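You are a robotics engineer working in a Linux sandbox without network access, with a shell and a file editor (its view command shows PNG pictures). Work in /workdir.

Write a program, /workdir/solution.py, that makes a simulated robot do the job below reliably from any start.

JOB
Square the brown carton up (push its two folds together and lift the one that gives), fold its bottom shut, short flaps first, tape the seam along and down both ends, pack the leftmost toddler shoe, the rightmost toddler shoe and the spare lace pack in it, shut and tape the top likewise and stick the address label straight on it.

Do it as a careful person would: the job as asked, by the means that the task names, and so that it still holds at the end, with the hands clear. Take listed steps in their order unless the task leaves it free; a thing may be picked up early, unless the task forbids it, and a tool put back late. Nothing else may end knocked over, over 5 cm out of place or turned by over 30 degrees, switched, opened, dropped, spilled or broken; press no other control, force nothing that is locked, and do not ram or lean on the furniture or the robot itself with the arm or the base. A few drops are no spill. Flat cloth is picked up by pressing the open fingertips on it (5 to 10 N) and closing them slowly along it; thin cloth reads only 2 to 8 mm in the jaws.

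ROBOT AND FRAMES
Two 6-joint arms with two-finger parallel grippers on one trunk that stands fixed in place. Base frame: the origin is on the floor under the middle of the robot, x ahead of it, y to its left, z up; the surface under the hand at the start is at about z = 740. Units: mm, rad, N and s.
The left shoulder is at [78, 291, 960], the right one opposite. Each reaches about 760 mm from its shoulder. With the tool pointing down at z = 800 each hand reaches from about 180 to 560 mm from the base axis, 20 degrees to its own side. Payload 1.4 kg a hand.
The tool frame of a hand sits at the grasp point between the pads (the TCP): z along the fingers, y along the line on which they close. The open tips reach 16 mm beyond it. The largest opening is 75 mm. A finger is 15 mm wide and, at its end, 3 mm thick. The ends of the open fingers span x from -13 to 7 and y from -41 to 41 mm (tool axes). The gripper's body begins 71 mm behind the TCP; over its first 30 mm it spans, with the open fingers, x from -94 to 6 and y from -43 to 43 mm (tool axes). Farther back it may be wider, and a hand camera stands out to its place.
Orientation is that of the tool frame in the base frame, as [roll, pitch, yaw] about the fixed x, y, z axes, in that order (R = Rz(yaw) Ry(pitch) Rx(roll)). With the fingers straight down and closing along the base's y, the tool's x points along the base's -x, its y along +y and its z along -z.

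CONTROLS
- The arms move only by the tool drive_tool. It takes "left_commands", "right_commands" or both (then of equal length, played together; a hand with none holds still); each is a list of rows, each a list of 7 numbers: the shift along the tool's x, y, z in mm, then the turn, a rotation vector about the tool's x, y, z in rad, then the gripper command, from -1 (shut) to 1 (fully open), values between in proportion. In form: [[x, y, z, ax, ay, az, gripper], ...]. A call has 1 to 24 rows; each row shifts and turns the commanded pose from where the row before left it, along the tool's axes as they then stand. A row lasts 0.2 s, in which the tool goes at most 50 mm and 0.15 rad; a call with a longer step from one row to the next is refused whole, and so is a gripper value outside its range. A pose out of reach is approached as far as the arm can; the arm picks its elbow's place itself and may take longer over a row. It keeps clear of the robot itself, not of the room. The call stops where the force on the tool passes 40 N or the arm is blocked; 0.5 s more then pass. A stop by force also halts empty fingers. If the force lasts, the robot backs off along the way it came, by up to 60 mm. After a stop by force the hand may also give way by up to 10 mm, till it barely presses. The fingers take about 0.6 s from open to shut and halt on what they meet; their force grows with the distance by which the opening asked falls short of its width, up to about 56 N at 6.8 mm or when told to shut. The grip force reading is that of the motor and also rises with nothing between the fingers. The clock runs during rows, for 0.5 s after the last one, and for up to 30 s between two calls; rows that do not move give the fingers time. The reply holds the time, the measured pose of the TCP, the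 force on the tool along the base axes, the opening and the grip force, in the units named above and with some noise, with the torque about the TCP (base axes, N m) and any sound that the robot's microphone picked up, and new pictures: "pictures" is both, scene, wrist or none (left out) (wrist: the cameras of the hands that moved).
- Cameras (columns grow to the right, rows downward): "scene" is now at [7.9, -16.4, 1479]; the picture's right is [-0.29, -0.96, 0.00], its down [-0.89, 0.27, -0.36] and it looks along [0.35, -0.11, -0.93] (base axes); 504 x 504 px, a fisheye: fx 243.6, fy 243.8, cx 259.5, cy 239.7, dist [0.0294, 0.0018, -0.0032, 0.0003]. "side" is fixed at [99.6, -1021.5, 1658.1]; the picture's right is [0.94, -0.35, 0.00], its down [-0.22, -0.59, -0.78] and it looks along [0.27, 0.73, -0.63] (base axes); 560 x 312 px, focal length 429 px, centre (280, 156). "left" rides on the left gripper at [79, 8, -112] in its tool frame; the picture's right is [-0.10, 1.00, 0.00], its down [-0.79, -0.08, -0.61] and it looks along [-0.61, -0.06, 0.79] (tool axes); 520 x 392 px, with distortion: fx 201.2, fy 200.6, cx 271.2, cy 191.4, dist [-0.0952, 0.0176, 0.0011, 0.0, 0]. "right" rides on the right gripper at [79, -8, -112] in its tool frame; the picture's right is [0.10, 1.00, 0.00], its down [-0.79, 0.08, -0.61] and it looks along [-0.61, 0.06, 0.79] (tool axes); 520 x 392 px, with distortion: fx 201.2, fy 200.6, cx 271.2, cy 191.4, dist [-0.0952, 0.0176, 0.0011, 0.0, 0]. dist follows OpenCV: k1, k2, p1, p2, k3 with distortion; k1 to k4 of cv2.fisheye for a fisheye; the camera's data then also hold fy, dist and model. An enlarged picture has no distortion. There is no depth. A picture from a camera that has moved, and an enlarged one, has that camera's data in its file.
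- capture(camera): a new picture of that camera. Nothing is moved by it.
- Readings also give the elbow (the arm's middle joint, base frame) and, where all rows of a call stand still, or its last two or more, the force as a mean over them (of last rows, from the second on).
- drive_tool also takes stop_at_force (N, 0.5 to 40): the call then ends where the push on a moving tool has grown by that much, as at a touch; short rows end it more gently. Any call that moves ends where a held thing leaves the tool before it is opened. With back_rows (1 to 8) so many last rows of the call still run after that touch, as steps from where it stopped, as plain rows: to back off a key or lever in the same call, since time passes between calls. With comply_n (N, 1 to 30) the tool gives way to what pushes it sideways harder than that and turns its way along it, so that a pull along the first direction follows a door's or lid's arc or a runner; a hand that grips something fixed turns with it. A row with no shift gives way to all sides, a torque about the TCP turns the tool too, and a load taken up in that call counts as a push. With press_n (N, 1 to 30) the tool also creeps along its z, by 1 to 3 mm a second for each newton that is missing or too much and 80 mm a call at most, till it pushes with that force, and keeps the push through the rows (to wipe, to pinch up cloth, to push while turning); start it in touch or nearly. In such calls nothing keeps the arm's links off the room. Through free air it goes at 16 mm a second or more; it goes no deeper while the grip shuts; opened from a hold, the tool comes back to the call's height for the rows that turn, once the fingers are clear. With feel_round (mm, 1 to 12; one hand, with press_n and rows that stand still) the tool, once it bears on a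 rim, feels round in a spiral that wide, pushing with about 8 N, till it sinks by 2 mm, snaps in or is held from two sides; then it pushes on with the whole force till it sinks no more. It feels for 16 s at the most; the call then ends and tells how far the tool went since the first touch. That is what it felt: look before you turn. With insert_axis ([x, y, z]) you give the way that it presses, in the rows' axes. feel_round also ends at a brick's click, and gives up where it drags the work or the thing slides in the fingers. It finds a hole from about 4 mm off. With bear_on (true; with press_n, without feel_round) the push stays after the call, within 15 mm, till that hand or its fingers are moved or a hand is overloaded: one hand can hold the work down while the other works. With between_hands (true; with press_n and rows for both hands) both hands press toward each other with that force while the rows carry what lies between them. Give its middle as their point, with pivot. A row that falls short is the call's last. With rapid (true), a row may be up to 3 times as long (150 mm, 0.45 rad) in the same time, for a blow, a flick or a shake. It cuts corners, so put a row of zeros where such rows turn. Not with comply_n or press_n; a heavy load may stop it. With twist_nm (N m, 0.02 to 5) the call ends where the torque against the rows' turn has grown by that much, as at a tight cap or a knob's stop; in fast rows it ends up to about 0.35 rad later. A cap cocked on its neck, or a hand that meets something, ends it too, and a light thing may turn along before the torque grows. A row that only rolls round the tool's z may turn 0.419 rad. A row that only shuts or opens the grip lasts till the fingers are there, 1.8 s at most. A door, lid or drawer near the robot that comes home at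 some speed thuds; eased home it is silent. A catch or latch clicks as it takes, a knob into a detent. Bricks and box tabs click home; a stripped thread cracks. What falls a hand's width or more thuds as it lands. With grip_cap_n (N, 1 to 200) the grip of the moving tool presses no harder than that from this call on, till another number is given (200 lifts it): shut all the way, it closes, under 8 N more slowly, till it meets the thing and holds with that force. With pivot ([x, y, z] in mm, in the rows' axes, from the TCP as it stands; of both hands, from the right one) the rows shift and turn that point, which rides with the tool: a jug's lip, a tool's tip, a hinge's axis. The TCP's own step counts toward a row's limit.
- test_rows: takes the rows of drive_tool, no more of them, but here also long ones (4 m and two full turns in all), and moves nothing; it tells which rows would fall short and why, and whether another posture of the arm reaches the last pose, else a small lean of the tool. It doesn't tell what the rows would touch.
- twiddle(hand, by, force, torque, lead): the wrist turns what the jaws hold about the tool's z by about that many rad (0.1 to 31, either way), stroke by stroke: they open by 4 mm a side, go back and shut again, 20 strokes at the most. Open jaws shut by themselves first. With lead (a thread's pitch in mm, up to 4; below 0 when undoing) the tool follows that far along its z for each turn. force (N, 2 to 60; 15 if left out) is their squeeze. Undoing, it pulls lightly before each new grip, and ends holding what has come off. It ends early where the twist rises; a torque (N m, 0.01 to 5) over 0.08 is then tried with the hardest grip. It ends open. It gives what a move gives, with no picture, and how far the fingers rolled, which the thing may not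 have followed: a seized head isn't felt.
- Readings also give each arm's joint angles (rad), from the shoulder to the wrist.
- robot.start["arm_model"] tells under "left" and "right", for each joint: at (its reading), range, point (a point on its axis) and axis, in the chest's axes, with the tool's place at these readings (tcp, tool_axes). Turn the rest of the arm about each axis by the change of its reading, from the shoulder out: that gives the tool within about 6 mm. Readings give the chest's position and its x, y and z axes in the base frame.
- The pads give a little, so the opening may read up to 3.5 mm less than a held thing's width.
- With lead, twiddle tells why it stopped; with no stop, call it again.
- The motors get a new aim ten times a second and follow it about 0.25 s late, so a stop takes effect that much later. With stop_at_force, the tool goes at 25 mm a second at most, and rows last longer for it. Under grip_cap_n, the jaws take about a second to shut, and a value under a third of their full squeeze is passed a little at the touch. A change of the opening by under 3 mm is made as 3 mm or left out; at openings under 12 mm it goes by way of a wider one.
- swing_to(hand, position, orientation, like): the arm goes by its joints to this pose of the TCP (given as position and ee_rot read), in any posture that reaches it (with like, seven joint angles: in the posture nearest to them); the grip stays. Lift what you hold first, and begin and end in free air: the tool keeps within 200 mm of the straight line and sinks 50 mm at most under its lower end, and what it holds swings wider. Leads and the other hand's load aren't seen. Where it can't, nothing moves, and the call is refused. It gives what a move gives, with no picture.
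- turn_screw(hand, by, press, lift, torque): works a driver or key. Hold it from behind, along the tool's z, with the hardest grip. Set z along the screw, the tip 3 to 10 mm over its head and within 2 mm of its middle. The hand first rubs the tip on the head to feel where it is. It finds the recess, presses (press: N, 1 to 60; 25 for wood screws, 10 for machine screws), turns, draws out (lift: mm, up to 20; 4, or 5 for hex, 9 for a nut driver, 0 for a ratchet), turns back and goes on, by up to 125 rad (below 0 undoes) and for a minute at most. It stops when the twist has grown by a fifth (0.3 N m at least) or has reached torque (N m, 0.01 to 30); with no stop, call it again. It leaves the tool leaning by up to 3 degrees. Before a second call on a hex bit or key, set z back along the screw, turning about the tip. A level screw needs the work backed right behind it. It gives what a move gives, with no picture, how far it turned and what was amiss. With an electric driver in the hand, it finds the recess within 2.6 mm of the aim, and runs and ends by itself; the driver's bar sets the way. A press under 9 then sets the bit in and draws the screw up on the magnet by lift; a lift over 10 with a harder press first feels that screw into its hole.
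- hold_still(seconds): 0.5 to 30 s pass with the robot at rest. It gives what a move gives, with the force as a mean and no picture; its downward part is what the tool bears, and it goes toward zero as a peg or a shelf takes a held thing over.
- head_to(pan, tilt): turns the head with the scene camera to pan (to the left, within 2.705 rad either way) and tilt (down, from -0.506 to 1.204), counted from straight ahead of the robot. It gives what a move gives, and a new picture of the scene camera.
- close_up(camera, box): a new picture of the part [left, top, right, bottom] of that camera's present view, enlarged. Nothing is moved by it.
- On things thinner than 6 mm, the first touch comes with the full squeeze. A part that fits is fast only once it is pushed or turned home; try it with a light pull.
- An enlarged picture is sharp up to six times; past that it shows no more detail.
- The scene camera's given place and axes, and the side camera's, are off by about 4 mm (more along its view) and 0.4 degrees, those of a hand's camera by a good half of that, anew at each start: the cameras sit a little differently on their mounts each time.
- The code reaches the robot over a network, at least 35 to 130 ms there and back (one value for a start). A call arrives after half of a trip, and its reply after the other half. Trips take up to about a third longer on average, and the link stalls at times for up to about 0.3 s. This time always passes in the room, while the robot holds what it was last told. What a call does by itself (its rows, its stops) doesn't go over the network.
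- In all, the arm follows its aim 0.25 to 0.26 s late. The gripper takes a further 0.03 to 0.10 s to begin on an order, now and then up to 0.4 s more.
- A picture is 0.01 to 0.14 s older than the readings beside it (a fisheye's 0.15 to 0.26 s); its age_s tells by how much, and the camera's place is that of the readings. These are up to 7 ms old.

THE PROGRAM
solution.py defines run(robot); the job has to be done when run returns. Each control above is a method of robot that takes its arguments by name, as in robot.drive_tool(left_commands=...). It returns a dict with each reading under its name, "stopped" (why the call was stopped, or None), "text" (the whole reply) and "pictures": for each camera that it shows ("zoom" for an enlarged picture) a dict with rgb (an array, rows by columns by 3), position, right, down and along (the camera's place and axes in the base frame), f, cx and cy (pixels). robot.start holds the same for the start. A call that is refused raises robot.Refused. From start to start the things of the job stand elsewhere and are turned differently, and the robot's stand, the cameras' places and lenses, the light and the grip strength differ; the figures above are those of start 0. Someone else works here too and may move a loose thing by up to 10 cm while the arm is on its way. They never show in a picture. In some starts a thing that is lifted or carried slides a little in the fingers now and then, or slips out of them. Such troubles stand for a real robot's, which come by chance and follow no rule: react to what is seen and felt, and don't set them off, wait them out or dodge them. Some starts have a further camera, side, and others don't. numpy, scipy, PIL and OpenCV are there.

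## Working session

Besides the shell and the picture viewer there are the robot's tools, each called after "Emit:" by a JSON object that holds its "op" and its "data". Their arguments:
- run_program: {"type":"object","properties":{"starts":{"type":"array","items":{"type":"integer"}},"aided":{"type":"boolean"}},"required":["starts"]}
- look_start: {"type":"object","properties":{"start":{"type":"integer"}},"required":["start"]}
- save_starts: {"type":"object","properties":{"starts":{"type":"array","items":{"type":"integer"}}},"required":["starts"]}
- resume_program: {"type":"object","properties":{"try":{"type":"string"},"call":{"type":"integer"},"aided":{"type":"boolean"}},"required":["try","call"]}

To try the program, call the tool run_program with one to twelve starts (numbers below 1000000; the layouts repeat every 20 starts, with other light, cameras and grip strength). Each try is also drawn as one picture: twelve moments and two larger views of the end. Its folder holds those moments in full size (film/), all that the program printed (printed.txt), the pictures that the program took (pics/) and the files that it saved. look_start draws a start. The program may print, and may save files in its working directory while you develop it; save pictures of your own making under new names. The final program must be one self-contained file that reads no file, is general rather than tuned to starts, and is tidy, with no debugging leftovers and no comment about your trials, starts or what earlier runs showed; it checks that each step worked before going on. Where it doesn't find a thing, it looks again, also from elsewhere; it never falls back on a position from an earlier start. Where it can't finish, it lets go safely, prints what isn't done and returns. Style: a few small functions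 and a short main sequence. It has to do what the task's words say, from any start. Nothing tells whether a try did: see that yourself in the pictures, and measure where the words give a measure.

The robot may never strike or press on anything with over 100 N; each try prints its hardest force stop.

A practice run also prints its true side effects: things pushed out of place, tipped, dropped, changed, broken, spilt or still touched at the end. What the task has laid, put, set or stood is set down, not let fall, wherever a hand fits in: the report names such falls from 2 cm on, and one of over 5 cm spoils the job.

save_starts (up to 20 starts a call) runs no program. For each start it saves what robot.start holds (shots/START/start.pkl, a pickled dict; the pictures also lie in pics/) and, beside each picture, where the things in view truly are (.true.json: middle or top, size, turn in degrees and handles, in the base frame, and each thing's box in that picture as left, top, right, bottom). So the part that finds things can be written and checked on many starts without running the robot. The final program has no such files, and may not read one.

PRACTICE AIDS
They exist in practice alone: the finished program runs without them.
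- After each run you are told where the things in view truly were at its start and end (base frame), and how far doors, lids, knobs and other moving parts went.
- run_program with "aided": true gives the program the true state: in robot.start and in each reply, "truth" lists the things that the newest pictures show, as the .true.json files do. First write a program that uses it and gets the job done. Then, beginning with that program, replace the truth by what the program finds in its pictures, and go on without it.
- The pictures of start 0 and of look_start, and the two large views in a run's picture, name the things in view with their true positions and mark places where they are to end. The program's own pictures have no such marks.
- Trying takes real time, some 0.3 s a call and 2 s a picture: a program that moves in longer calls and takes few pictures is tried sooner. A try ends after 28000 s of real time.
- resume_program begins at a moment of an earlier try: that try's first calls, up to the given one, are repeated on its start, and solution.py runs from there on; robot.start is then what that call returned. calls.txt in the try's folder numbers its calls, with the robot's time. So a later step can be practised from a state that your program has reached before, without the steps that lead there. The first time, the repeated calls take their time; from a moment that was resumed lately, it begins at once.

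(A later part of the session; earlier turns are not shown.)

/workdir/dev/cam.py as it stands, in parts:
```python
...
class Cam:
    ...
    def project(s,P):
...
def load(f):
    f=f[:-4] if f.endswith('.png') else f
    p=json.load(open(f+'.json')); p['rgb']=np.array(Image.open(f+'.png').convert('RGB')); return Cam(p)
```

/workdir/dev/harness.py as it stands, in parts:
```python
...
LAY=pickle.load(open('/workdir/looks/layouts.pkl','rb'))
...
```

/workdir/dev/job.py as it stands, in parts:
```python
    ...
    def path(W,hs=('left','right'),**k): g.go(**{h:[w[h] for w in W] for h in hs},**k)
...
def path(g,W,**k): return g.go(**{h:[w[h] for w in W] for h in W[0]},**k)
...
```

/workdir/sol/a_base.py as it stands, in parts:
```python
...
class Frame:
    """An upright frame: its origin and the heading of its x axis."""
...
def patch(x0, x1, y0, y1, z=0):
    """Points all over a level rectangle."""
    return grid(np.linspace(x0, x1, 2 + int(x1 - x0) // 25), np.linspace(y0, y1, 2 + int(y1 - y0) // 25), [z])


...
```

View /workdir/v/a.png

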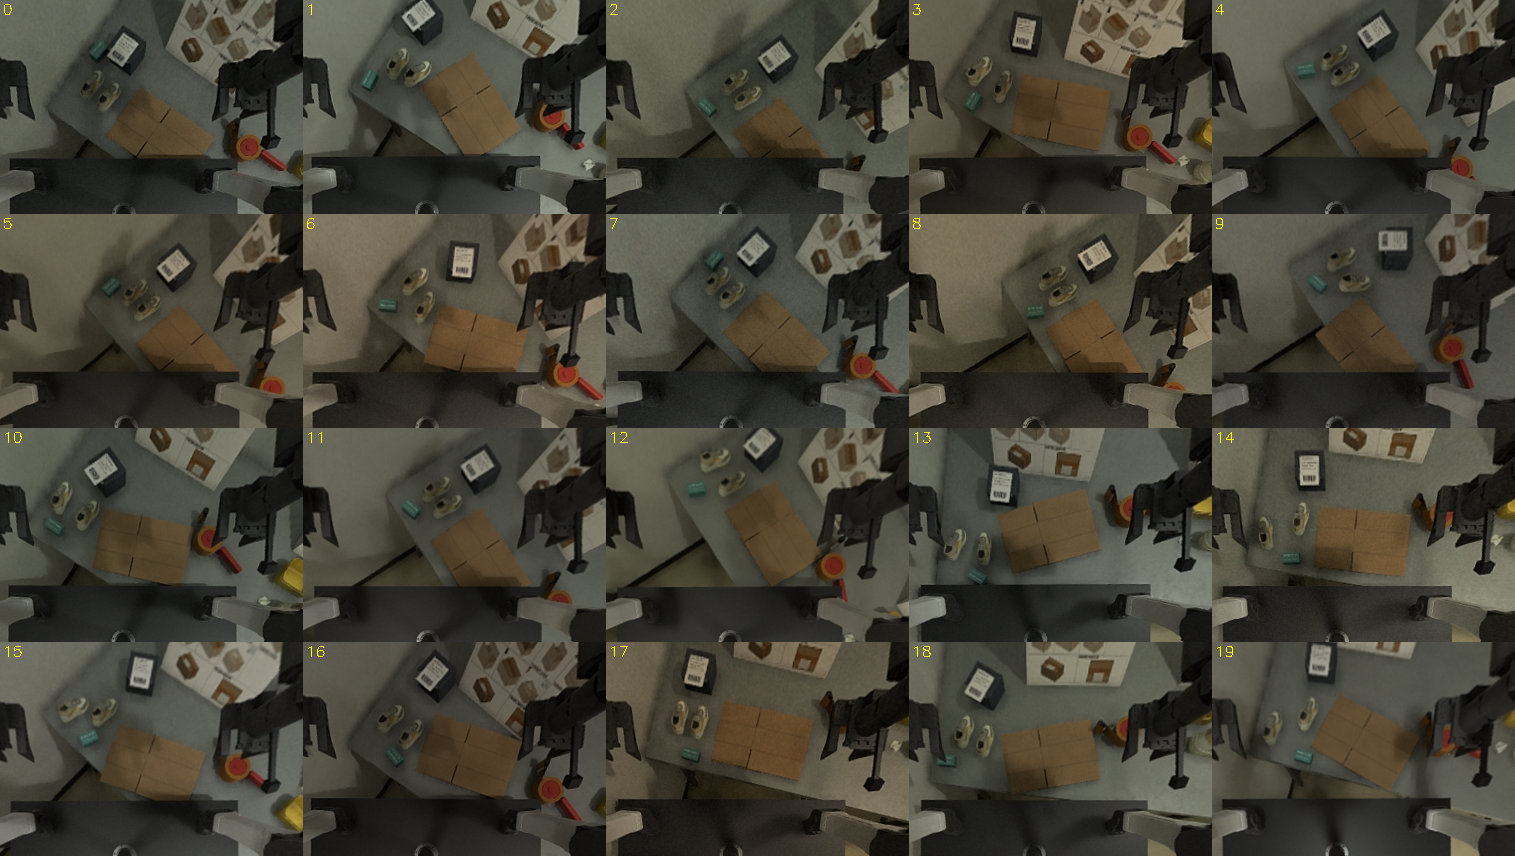

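```bash
cd /workdir && ls runs | tail -2 && cat > /tmp/t.py <<'E'
import sys; sys.path.insert(0,'/workdir/dev')
from harness import *
from cam import Cam
from PIL import Image
T=[]
for k in (2,6,9,17):
    L=pickle.load(open(f'/workdir/looks/{k}.pkl','rb')); c=Cam(L['zl']['pictures']['zoom'])
    im=cv2.GaussianBlur(c.rgb.astype('f4'),(0,0),1.2)+2; l=np.log(im); ref=np.median(l.reshape(-1,3),0); l=l-ref
    warm=l[...,0]-l[...,2]; red=l[...,0]-l[...,1]
    g=np.log(cv2.GaussianBlur(c.rgb.astype('f4').mean(2),(0,0),.9)+4); e=np.hypot(*np.gradient(g))
    T.append(np.vstack([np.clip(c.rgb/np.exp(ref)*120,0,255),np.clip(np.dstack([red*400+80,warm*200+80,e*1500]),0,255)]).astype('u1'))
Image.fromarray(np.hstack(T)).resize((1512,756)).save('/workdir/v/a.png')
E
python /tmp/t.py
```

```text
079_start8
080_start8
```

View /workdir/v/a.png

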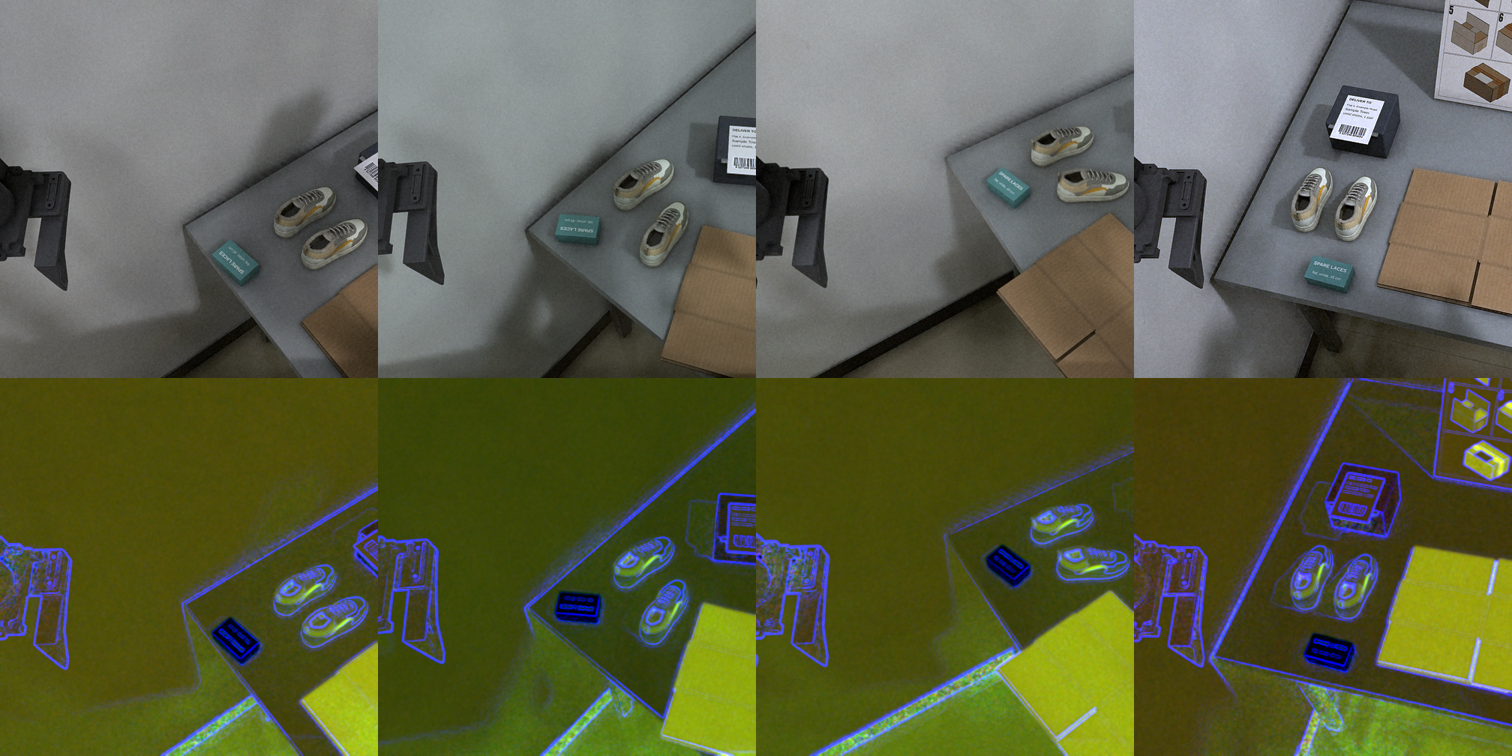

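```bash
cd /workdir && cat > /tmp/t.py <<'E'
import sys; sys.path.insert(0,'/workdir/dev')
from harness import *
from cam import Cam
def ch(c,P):
    uv=c.project(P).round().astype(int); ok=((uv>=0)&(uv<504)).all(1)
    if ok.sum()<1: return np.full((1,3),np.nan)
    l=np.log(cv2.GaussianBlur(c.rgb.astype('f4'),(0,0),1.2)+2)[uv[ok,1],uv[ok,0]]; return 100*np.c_[l[:,0]-l[:,1],l[:,1]-l[:,2],l[:,1]]
f=lambda v:'%3.0f %3.0f %3.0f'%tuple(v)
for k in range(20):
    L=pickle.load(open(f'/workdir/looks/{k}.pkl','rb')); C={n:Cam(list(L[n]['pictures'].values())[0]) for n in('park','zl','zr','zg')}
    fl=Frame(*LAY[k]['flat'][0][:2],750,LAY[k]['flat'][0][2]); tp=fl.at(patch(-60,150,160,200,-10))
    t={n:np.median(ch(c,tp),0) for n,c in C.items()}; P=fl.at(patch(-150,150,0,110)); c=ch(C['zr'],P)-t['zr']
    p=np.median(ch(C['zl'],np.array([[*LAY[k]['pack'][0][:2],755]])),0)-t['zr']
    g=LAY[k]['gun']; G=Frame(*g[0][:2],769,g[0][2]) if g else fl
    print(k,'tab',f(t['zr']),'| park',f(t['park']-t['zr']),'| card',f(np.percentile(c,10,axis=0)),f(np.percentile(c,90,axis=0)),'| pack',f(p),'| hub',f(ch(C['zg'],G.at([[35,-12,25]]))[0]-t['zr']),'| roll',f(ch(C['zg'],G.at([[35,56,25]]))[0]-t['zr']),'| floor',f(ch(C['zl'],np.array([[200,200,740]]))[0]-t['zr']))
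E
python /tmp/t.py 2>&1 | tr -s ' '
```

```text
0 tab -5 11 459 | park -0 0 -11 | card 23 29 -34 24 32 -10 | pack -21 0 -18 | hub 104 7 -70 | roll 44 61 -19 | floor nan nan nan
1 tab -4 11 469 | park 0 0 -12 | card 23 28 -12 24 30 -3 | pack -38 -0 -20 | hub 109 7 -76 | roll 43 73 -17 | floor nan nan nan
2 tab -3 17 459 | park -0 0 -16 | card 2 -3 -115 25 37 -13 | pack -41 1 -15 | hub 1 -1 -14 | roll 3 0 5 | floor nan nan nan
3 tab 3 18 450 | park 0 0 -12 | card 23 29 -37 24 35 -6 | pack -21 0 8 | hub 99 7 -75 | roll 43 67 -17 | floor nan nan nan
4 tab -2 12 460 | park 0 1 -17 | card 23 28 -59 24 33 -8 | pack -38 1 -3 | hub 106 10 -91 | roll 2 -0 -10 | floor nan nan nan
5 tab 4 19 451 | park 0 0 -11 | card 7 4 -84 24 32 -4 | pack -42 0 -24 | hub 25 36 -57 | roll 23 29 -9 | floor nan nan nan
6 tab 5 18 467 | park 0 -0 -17 | card 23 28 -20 24 31 -3 | pack -13 0 10 | hub 101 8 -68 | roll 42 65 -10 | floor nan nan nan
7 tab -4 12 460 | park -0 0 -18 | card 22 28 -22 24 31 -5 | pack -39 1 -21 | hub 108 5 -79 | roll 42 70 -23 | floor nan nan nan
8 tab 5 22 457 | park 0 1 -11 | card 22 26 -64 24 33 -2 | pack -38 1 -23 | hub 2 -1 8 | roll 2 -3 15 | floor nan nan nan
9 tab -1 11 452 | park 0 -0 -17 | card 23 28 -55 25 35 -9 | pack -41 1 -5 | hub 112 12 -105 | roll 45 76 -32 | floor nan nan nan
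10 tab -5 12 459 | park 0 0 -16 | card 23 29 -40 25 33 -9 | pack -39 0 -21 | hub 10 7 -138 | roll 50 65 -39 | floor nan nan nan
11 tab -2 11 454 | park 0 -0 -18 | card 23 28 -54 25 32 -1 | pack -36 1 -0 | hub 104 9 -88 | roll 6 1 13 | floor nan nan nan
12 tab -1 16 460 | park -0 0 -18 | card 23 29 -29 24 32 -6 | pack -40 -0 -5 | hub 99 26 -91 | roll 79 63 -76 | floor nan nan nan
13 tab -4 11 456 | park 0 -0 -11 | card 22 28 -12 24 30 -3 | pack -12 0 8 | hub 86 6 -97 | roll 41 70 -79 | floor nan nan nan
14 tab 1 17 470 | park 1 -0 -14 | card 23 28 -19 25 32 -8 | pack -37 4 -28 | hub 3 -5 -92 | roll 4 -2 -77 | floor nan nan nan
15 tab -3 9 468 | park -0 0 -13 | card 23 28 -38 24 33 -9 | pack -41 0 -0 | hub 109 9 -90 | roll 45 76 -25 | floor nan nan nan
16 tab 2 12 434 | park 3 1 -13 | card 23 29 -28 24 33 -2 | pack -35 -0 -15 | hub 105 8 -67 | roll 43 71 -14 | floor nan nan nan
17 tab 6 21 449 | park 1 0 -10 | card 23 29 -16 25 32 -8 | pack -24 0 -3 | hub nan nan nan | roll nan nan nan | floor nan nan nan
18 tab -2 14 463 | park 0 -0 -13 | card 23 28 -19 24 30 -9 | pack -3 3 -74 | hub 91 5 -109 | roll 2 -2 -93 | floor nan nan nan
19 tab -1 11 468 | park 1 1 -24 | card 23 28 -31 24 32 -1 | pack -29 -2 24 | hub 105 11 -81 | roll 42 64 -36 | floor nan nan nan
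```

```bash
cd /workdir; ls; wc -l sol/*.py dev/*.py tools/*.py
```

```text
dev
looks
pics
runs
shots
sol
solution.py
start0
tools
v
   330 sol/a_base.py
   105 sol/c_flat.py
   219 sol/d_box.py
   144 sol/e_tape.py
    39 sol/f_pack.py
    34 dev/cam.py
    33 dev/col.py
     9 dev/d0.py
    11 dev/exp043.py
    29 dev/exp067.py
    29 dev/exp072.py
    22 dev/fitcol.py
    37 dev/full.py
    50 dev/gun.py
   102 dev/harness.py
   204 dev/job.py
    47 dev/kin.py
    60 dev/mock.py
    20 dev/plan2.py
    16 dev/plan3.py
    20 dev/plan4.py
    22 dev/plan5.py
    35 dev/plan_flaps.py
    27 dev/plan_tape.py
   122 dev/rig.py
    23 dev/styles.py
    31 tools/dry.py
    30 tools/handerr.py
    16 tools/layouts.py
    23 tools/maps.py
    16 tools/mont.py
    18 tools/pv.py
    19 tools/t_box.py
     9 tools/t_flat.py
    10 tools/t_pinch.py
     9 tools/t_spot.py
  1970 total
```

```bash
cd /workdir; cat sol/a_base.py
```

```text
"""Set up, tape, pack, shut and label a carton with two arms. Units: mm, N, degrees (joints in rad)."""
from collections import namedtuple
from dataclasses import dataclass, field, replace

import cv2
import numpy as np
from scipy.optimize import least_squares, minimize
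from scipy.spatial.transform import Rotation

TABLE = 740.0
X, Y, Z = np.eye(3)
NIL = np.zeros(3)
TIP = np.array([-3.0, 0.0, 13.0])    # middle of the shut fingertips, tool axes

# The tool's point `at` is to be at `point` and push with `push` there; jaw is the opening (None: as it is).
Goal = namedtuple("Goal", "point turn jaw push at", defaults=(None, NIL, TIP))


class Trouble(Exception):
    """A step did not work."""


# ---------------------------------------------------------------- geometry

def vec(*values):
    return np.array(values, float)


def unit(v):
    return v / np.linalg.norm(v)


def sin(deg):
    return np.sin(np.radians(deg))


def cos(deg):
    return np.cos(np.radians(deg))


def heading(deg):
    return vec(cos(deg), sin(deg), 0)


def bearing(v):
    return np.degrees(np.arctan2(v[1], v[0]))


def wrap(deg, period=360):
    return (deg + period / 2) % period - period / 2


def spin(axis, deg):
    """Matrix of a turn about a unit axis."""
    k = np.array([[0, -axis[2], axis[1]], [axis[2], 0, -axis[0]], [-axis[1], axis[0], 0]])
    return np.eye(3) + sin(deg) * k + (1 - cos(deg)) * k @ k


def turn_between(one, other):
    return Rotation.from_matrix(one.T @ other).as_rotvec()


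def tool(fingers, camera):
    """Tool axes from the way that the fingers point and the side that the camera is on."""
    z = unit(fingers)
    x = unit(camera - z * (camera @ z))
    return np.c_[x, np.cross(z, x), z]


def slant(toward, deg):
    """Straight down, swung by deg toward a level direction."""
    return toward * sin(deg) - Z * cos(deg)


class Frame:
    """An upright frame: its origin and the heading of its x axis."""

    def __init__(self, x, y, z, deg):
        self.origin, self.deg, self.turn = vec(x, y, z), deg, spin(Z, deg)

    def at(self, points):
        return self.origin + np.asarray(points) @ self.turn.T

    def local(self, points):
        return (points - self.origin) @ self.turn

    def moved(self, *by):
        return Frame(*self.at(by), self.deg)

    def toward(self, other, part):
        return Frame(*self.origin + (other.origin - self.origin) * part, self.deg + (other.deg - self.deg) * part)

    def apart(self, other):
        """About how far the corners of a carton go from one frame to the other."""
        return np.hypot(*(other.origin - self.origin)[:2]) + 2.5 * abs(other.deg - self.deg)

    def goal(self, point, turn, jaw=None, push=NIL, at=TIP):
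        return Goal(self.at(point), self.turn @ turn, jaw, self.turn @ push, at)


def grid(*axes):
    return np.stack(np.meshgrid(*axes, indexing="ij"), -1).reshape(-1, len(axes)).astype(float)


def patch(x0, x1, y0, y1, z=0):
    """Points all over a level rectangle."""
    return grid(np.linspace(x0, x1, 2 + int(x1 - x0) // 25), np.linspace(y0, y1, 2 + int(y1 - y0) // 25), [z])


# ---------------------------------------------------------------- arms

SIDE = {"left": 1, "right": -1}
SHOULDER = {"left": vec(60, 300, 960), "right": vec(60, -300, 960)}
UPPER_ARM, FOREARM, FOREARM_BEND, WRIST = 264.0, np.hypot(245, 60), np.arctan2(60, 245), 74.0
WRIST_TO_TCP = vec(44, 0, 166.3)
HAND_CORNERS = np.r_[[vec(79, 0, -114)], grid([-90, 2], [-39, 39], [-86])]     # the camera and the gripper's body
PLATE_CORNER = vec(160, 430, 860)
HANGING = np.diag([-1.0, 1.0, -1.0])
LOW = vec(-2.58, -1.53, 0.40, -1.53, 0.04, -2.05)
HIGH = vec(3.01, 2.05, 3.05, 1.53, 3.10, 2.05)
STIFFNESS = vec(80, 80, 80, 10, 10, 10)               # N m / rad
FRICTION = vec(5, 10, 9, 7, 7, 6) / 1000              # how far a moving joint trails its command


def forward(hand, q):
    """TCP, tool axes, and a point and the direction of each joint's axis."""
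    k, d = SIDE[hand], np.degrees(q)
    swivel = spin(Z, -k * d[0])
    shoulder = SHOULDER[hand] + swivel @ (20 * X)
    elbow = shoulder + swivel @ spin(Y, d[1]) @ (UPPER_ARM * Z)
    knuckle = elbow + swivel @ spin(Y, d[1] + d[2] - 90) @ vec(245, 0, 60)
    pitched = swivel @ spin(Y, d[1] + d[2] + d[3] - 180)
    wrist = knuckle - pitched @ (WRIST * Z)
    yawed = pitched @ spin(X, k * (d[4] - 90))
    turn = yawed @ spin(Z, k * d[5]) @ HANGING
    points = np.array([SHOULDER[hand], shoulder, elbow, knuckle, wrist, wrist])
    axes = np.array([-k * Z, swivel[:, 1], swivel[:, 1], swivel[:, 1], k * pitched[:, 0], k * yawed[:, 2]])
    return wrist + turn @ WRIST_TO_TCP, turn, points, axes


def inverse(hand, tcp, turn):
    """Joint angles for a pose, whatever their ranges; too far out, the elbow comes out straight."""
    k, wrist = SIDE[hand], tcp - turn @ WRIST_TO_TCP - SHOULDER[hand]
    swivel = bearing(wrist)
    m = spin(Z, -swivel) @ turn @ HANGING
    pitch = np.arctan2(m[0, 2], m[2, 2])
    out, up = np.hypot(*wrist[:2]) - 20 + WRIST * np.sin(pitch), wrist[2] + WRIST * np.cos(pitch)
    span = np.clip(np.hypot(out, up), 20, UPPER_ARM + FOREARM - 1e-3)
    lift = np.arctan2(out, up) - np.arccos((UPPER_ARM**2 + span**2 - FOREARM**2) / (2 * UPPER_ARM * span))
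    elbow = np.pi + FOREARM_BEND - np.arccos((UPPER_ARM**2 + FOREARM**2 - span**2) / (2 * UPPER_ARM * FOREARM))
    return vec(-k * np.radians(swivel), lift, elbow, wrap(pitch - lift - elbow + np.pi, 2 * np.pi),
               np.pi / 2 - k * np.arcsin(np.clip(m[1, 2], -1, 1)), k * np.arctan2(m[1, 0], m[1, 1]))


def overlaps(tcp, turn, points):
    """By how much an arm comes too near to the head's mast, and to the plate that it stands on."""
    links = np.r_[np.linspace(points[2], points[3], 5), points[4:5]]
    balls = np.r_[points[3:5], tcp + HAND_CORNERS @ turn.T]
    beyond = np.c_[balls[:, 0], abs(balls[:, 1]), balls[:, 2]] - PLATE_CORNER
    gaps = np.linalg.norm(beyond.clip(0), axis=1) + beyond.max(1).clip(None, 0) - [58, 55, 36, 20, 20, 20, 20]
    return vec(101 - np.hypot(links[:, 0] + 35, links[:, 1]).min(), -gaps.min()).clip(0)


def posture(hand, goal):
    """Joint angles for a goal; near a limit the tool leans about its point as little as needed."""
    q, low, high = inverse(hand, goal.point - goal.turn @ goal.at, goal.turn), LOW + 0.07, HIGH - 0.07
    if (q > low).all() and (q < high).all() and not overlaps(*forward(hand, q)[:3]).any():
        return q

    def miss(q):
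        tcp, turn, points, _ = forward(hand, q)
        return np.r_[tcp + turn @ goal.at - goal.point, 15 * turn_between(goal.turn, turn), overlaps(tcp, turn, points) / 3]
    fit = least_squares(miss, np.clip(q, low + 0.05, high - 0.05), bounds=(low, high), xtol=1e-5)
    if np.linalg.norm(fit.fun[:3]) > 8:
        raise Trouble(f"the {hand} hand can't reach {goal.point.round()}")
    return fit.x


def lean(hand, goal):
    """By how many degrees the tool has to lean to get to a goal."""
    try:
        return np.degrees(np.linalg.norm(turn_between(goal.turn, forward(hand, posture(hand, goal))[1])))
    except Trouble:
        return 180


def jacobian(hand, q, at):
    """Metres that the tool's point `at` moves for each rad of each joint."""
    tcp, turn, points, axes = forward(hand, q)
    return np.cross(axes, tcp + turn @ at - points).T / 1000


class Arm:
    """What one soft arm has been told, and what it takes to make it land or push where it should."""

    def __init__(self, hand, reading):
        self.hand = hand
        self.read(reading)
        self.jaw = np.clip(self.opening, 0, 75)
        self.load = (NIL, 0.0)        # where a held thing's weight acts (tool axes), and how much
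        self.restart()

    def read(self, reply):
        self.tcp = vec(*reply[self.hand + "_position"])
        self.turn = Rotation.from_euler("xyz", reply[self.hand + "_ee_rot"]).as_matrix()
        self.opening = reply[self.hand + "_grip_width"]

    def restart(self):
        self.goal = Goal(self.place(), self.turn)
        self.wish = self.told = inverse(self.hand, self.tcp, self.turn)
        self.rub, self.trim = np.zeros(6), NIL

    def place(self, at=TIP):
        return self.tcp + self.turn @ at

    def miss(self):
        return self.goal.point - self.place(self.goal.at)

    def aim(self, goal):
        """Joint command for a goal: its posture, plus what the push, the load and the friction take."""
        q = posture(self.hand, goal)
        torque = jacobian(self.hand, q, goal.at).T @ (goal.push + self.trim)
        torque += jacobian(self.hand, q, self.load[0]).T @ (Z * self.load[1])
        wish = q + torque / STIFFNESS
        self.rub = np.clip(self.rub + (wish - self.wish) / 0.006, -1, 1)
        self.goal, self.wish, self.jaw = goal, wish, self.jaw if goal.jaw is None else goal.jaw
        return np.clip(wish + self.rub * FRICTION, LOW + 0.01, HIGH - 0.01)

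    def line_to(self, goal, count):
        """Goals on the straight way to a goal, turned as the joints would have it."""
        start, end = posture(self.hand, self.goal), posture(self.hand, goal)
        tcp, turn = forward(self.hand, start)[:2]
        return [goal._replace(point=point, turn=forward(self.hand, q)[1]) for point, q in
                zip(np.linspace(tcp + turn @ goal.at, goal.point, count + 1), np.linspace(start, end, count + 1))][1:-1] + [goal]

    def rows_to(self, q, count):
        poses = [forward(self.hand, self.told + (q - self.told) * i / count)[:2] for i in range(count + 1)]
        return [[*(r0.T @ (p1 - p0)), *turn_between(r0, r1), self.jaw / 37.5 - 1]
                for (p0, r0), (p1, r1) in zip(poses, poses[1:])]

    def strain(self):
        """The force that the arm spends on top of the goal's push, by how far it is off."""
        j = jacobian(self.hand, inverse(self.hand, self.tcp, self.turn), self.goal.at)
        return self.trim + np.linalg.solve(j / STIFFNESS @ j.T, self.miss() / 1000)

    def learn(self, most):
        trim = 0.25 * self.trim + 0.75 * self.strain()
        self.trim = trim * min(1, most / (np.linalg.norm(trim) + 1e-9))


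class Arms:
    def __init__(self, robot):
        self.robot = robot
        self.left, self.right = Arm("left", robot.start), Arm("right", robot.start)
        self.heard = ""

    def __getitem__(self, hand):
        return getattr(self, hand)

    def call(self, name, **arguments):
        try:
            reply = getattr(self.robot, name)(**arguments)
        except self.robot.Refused as refusal:
            raise Trouble(f"{name} was refused: {refusal}")
        if "left_position" in reply:
            self.left.read(reply)
            self.right.read(reply)
        return reply

    def drive(self, rows, **options):
        self.heard = ""
        for first in range(0, len(next(iter(rows.values()))), 24):
            commands = {f"{hand}_commands": np.array(r[first:first + 24]).tolist() for hand, r in rows.items()}
            reply = self.call("drive_tool", pictures="none", **commands, **options)
            self.heard += reply["text"].partition("heard:")[2]
            if reply["stopped"] or "out of reach" in reply["text"]:
                for hand in rows:
                    self[hand].restart()
                raise Trouble(reply["stopped"] or "an arm fell short")

    def move(self, *steps, speed=30, wait=0, trim=0):
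        """Go through steps, each {hand: Goal}, at speed mm a row. With trim, what was missed at the end
        is made up for in the following moves, by so many newtons at most."""
        hands = [hand for hand in SIDE if any(hand in step for step in steps)]
        rows = {hand: [] for hand in hands}
        for hand in hands if not trim else ():
            self[hand].trim = NIL
        for step in steps:
            aims = {h: self[h].aim(step[h]) if h in step else self[h].told for h in hands}
            count = 1
            while True:
                part = np.array([self[h].rows_to(aims[h], count) for h in hands])
                over = max(np.linalg.norm(part[..., :3], axis=2).max() / speed,
                           np.linalg.norm(part[..., 3:6], axis=2).max() / min(0.145, 0.03 + speed / 250))
                if over <= 1:
                    break
                count = max(count + 1, int(count * over))
            for hand, more in zip(hands, part):
                rows[hand] += more.tolist()
                self[hand].told = aims[hand]
        for hand in hands:
            rows[hand] += [[0] * 6 + rows[hand][-1][6:]] * wait
        self.drive(rows)
        for hand in hands if trim else ():
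            self[hand].learn(trim)

    def travel(self, step, speed=45):
        """Go a long way in free air."""
        lines = {hand: self[hand].line_to(goal, 7) for hand, goal in step.items()}
        self.move(*[dict(zip(lines, goals)) for goals in zip(*lines.values())], speed=speed)

    def settle(self, step, speed=20, within=2.5):
        """Go to a step in free air and correct the landing."""
        for hand in step:
            self[hand].trim = NIL
        for _ in range(3):
            self.move(step, speed=speed, trim=4)
            if all(np.linalg.norm(self[hand].miss()) < within for hand in step):
                break

    def shift(self, speed=20, **by):
        """Shift hands from their last goals, and stop pushing."""
        self.move({h: self[h].goal._replace(point=self[h].goal.point + d, push=NIL) for h, d in by.items()},
                  speed=speed)

    def grip(self, hand, jaw, most=200):
        """Open or shut the jaws where the hand is, and tell the opening."""
        self[hand].jaw = jaw
        self.drive({hand: [[0] * 6 + [jaw / 37.5 - 1]] * 3}, grip_cap_n=most)
        return self[hand].opening
```

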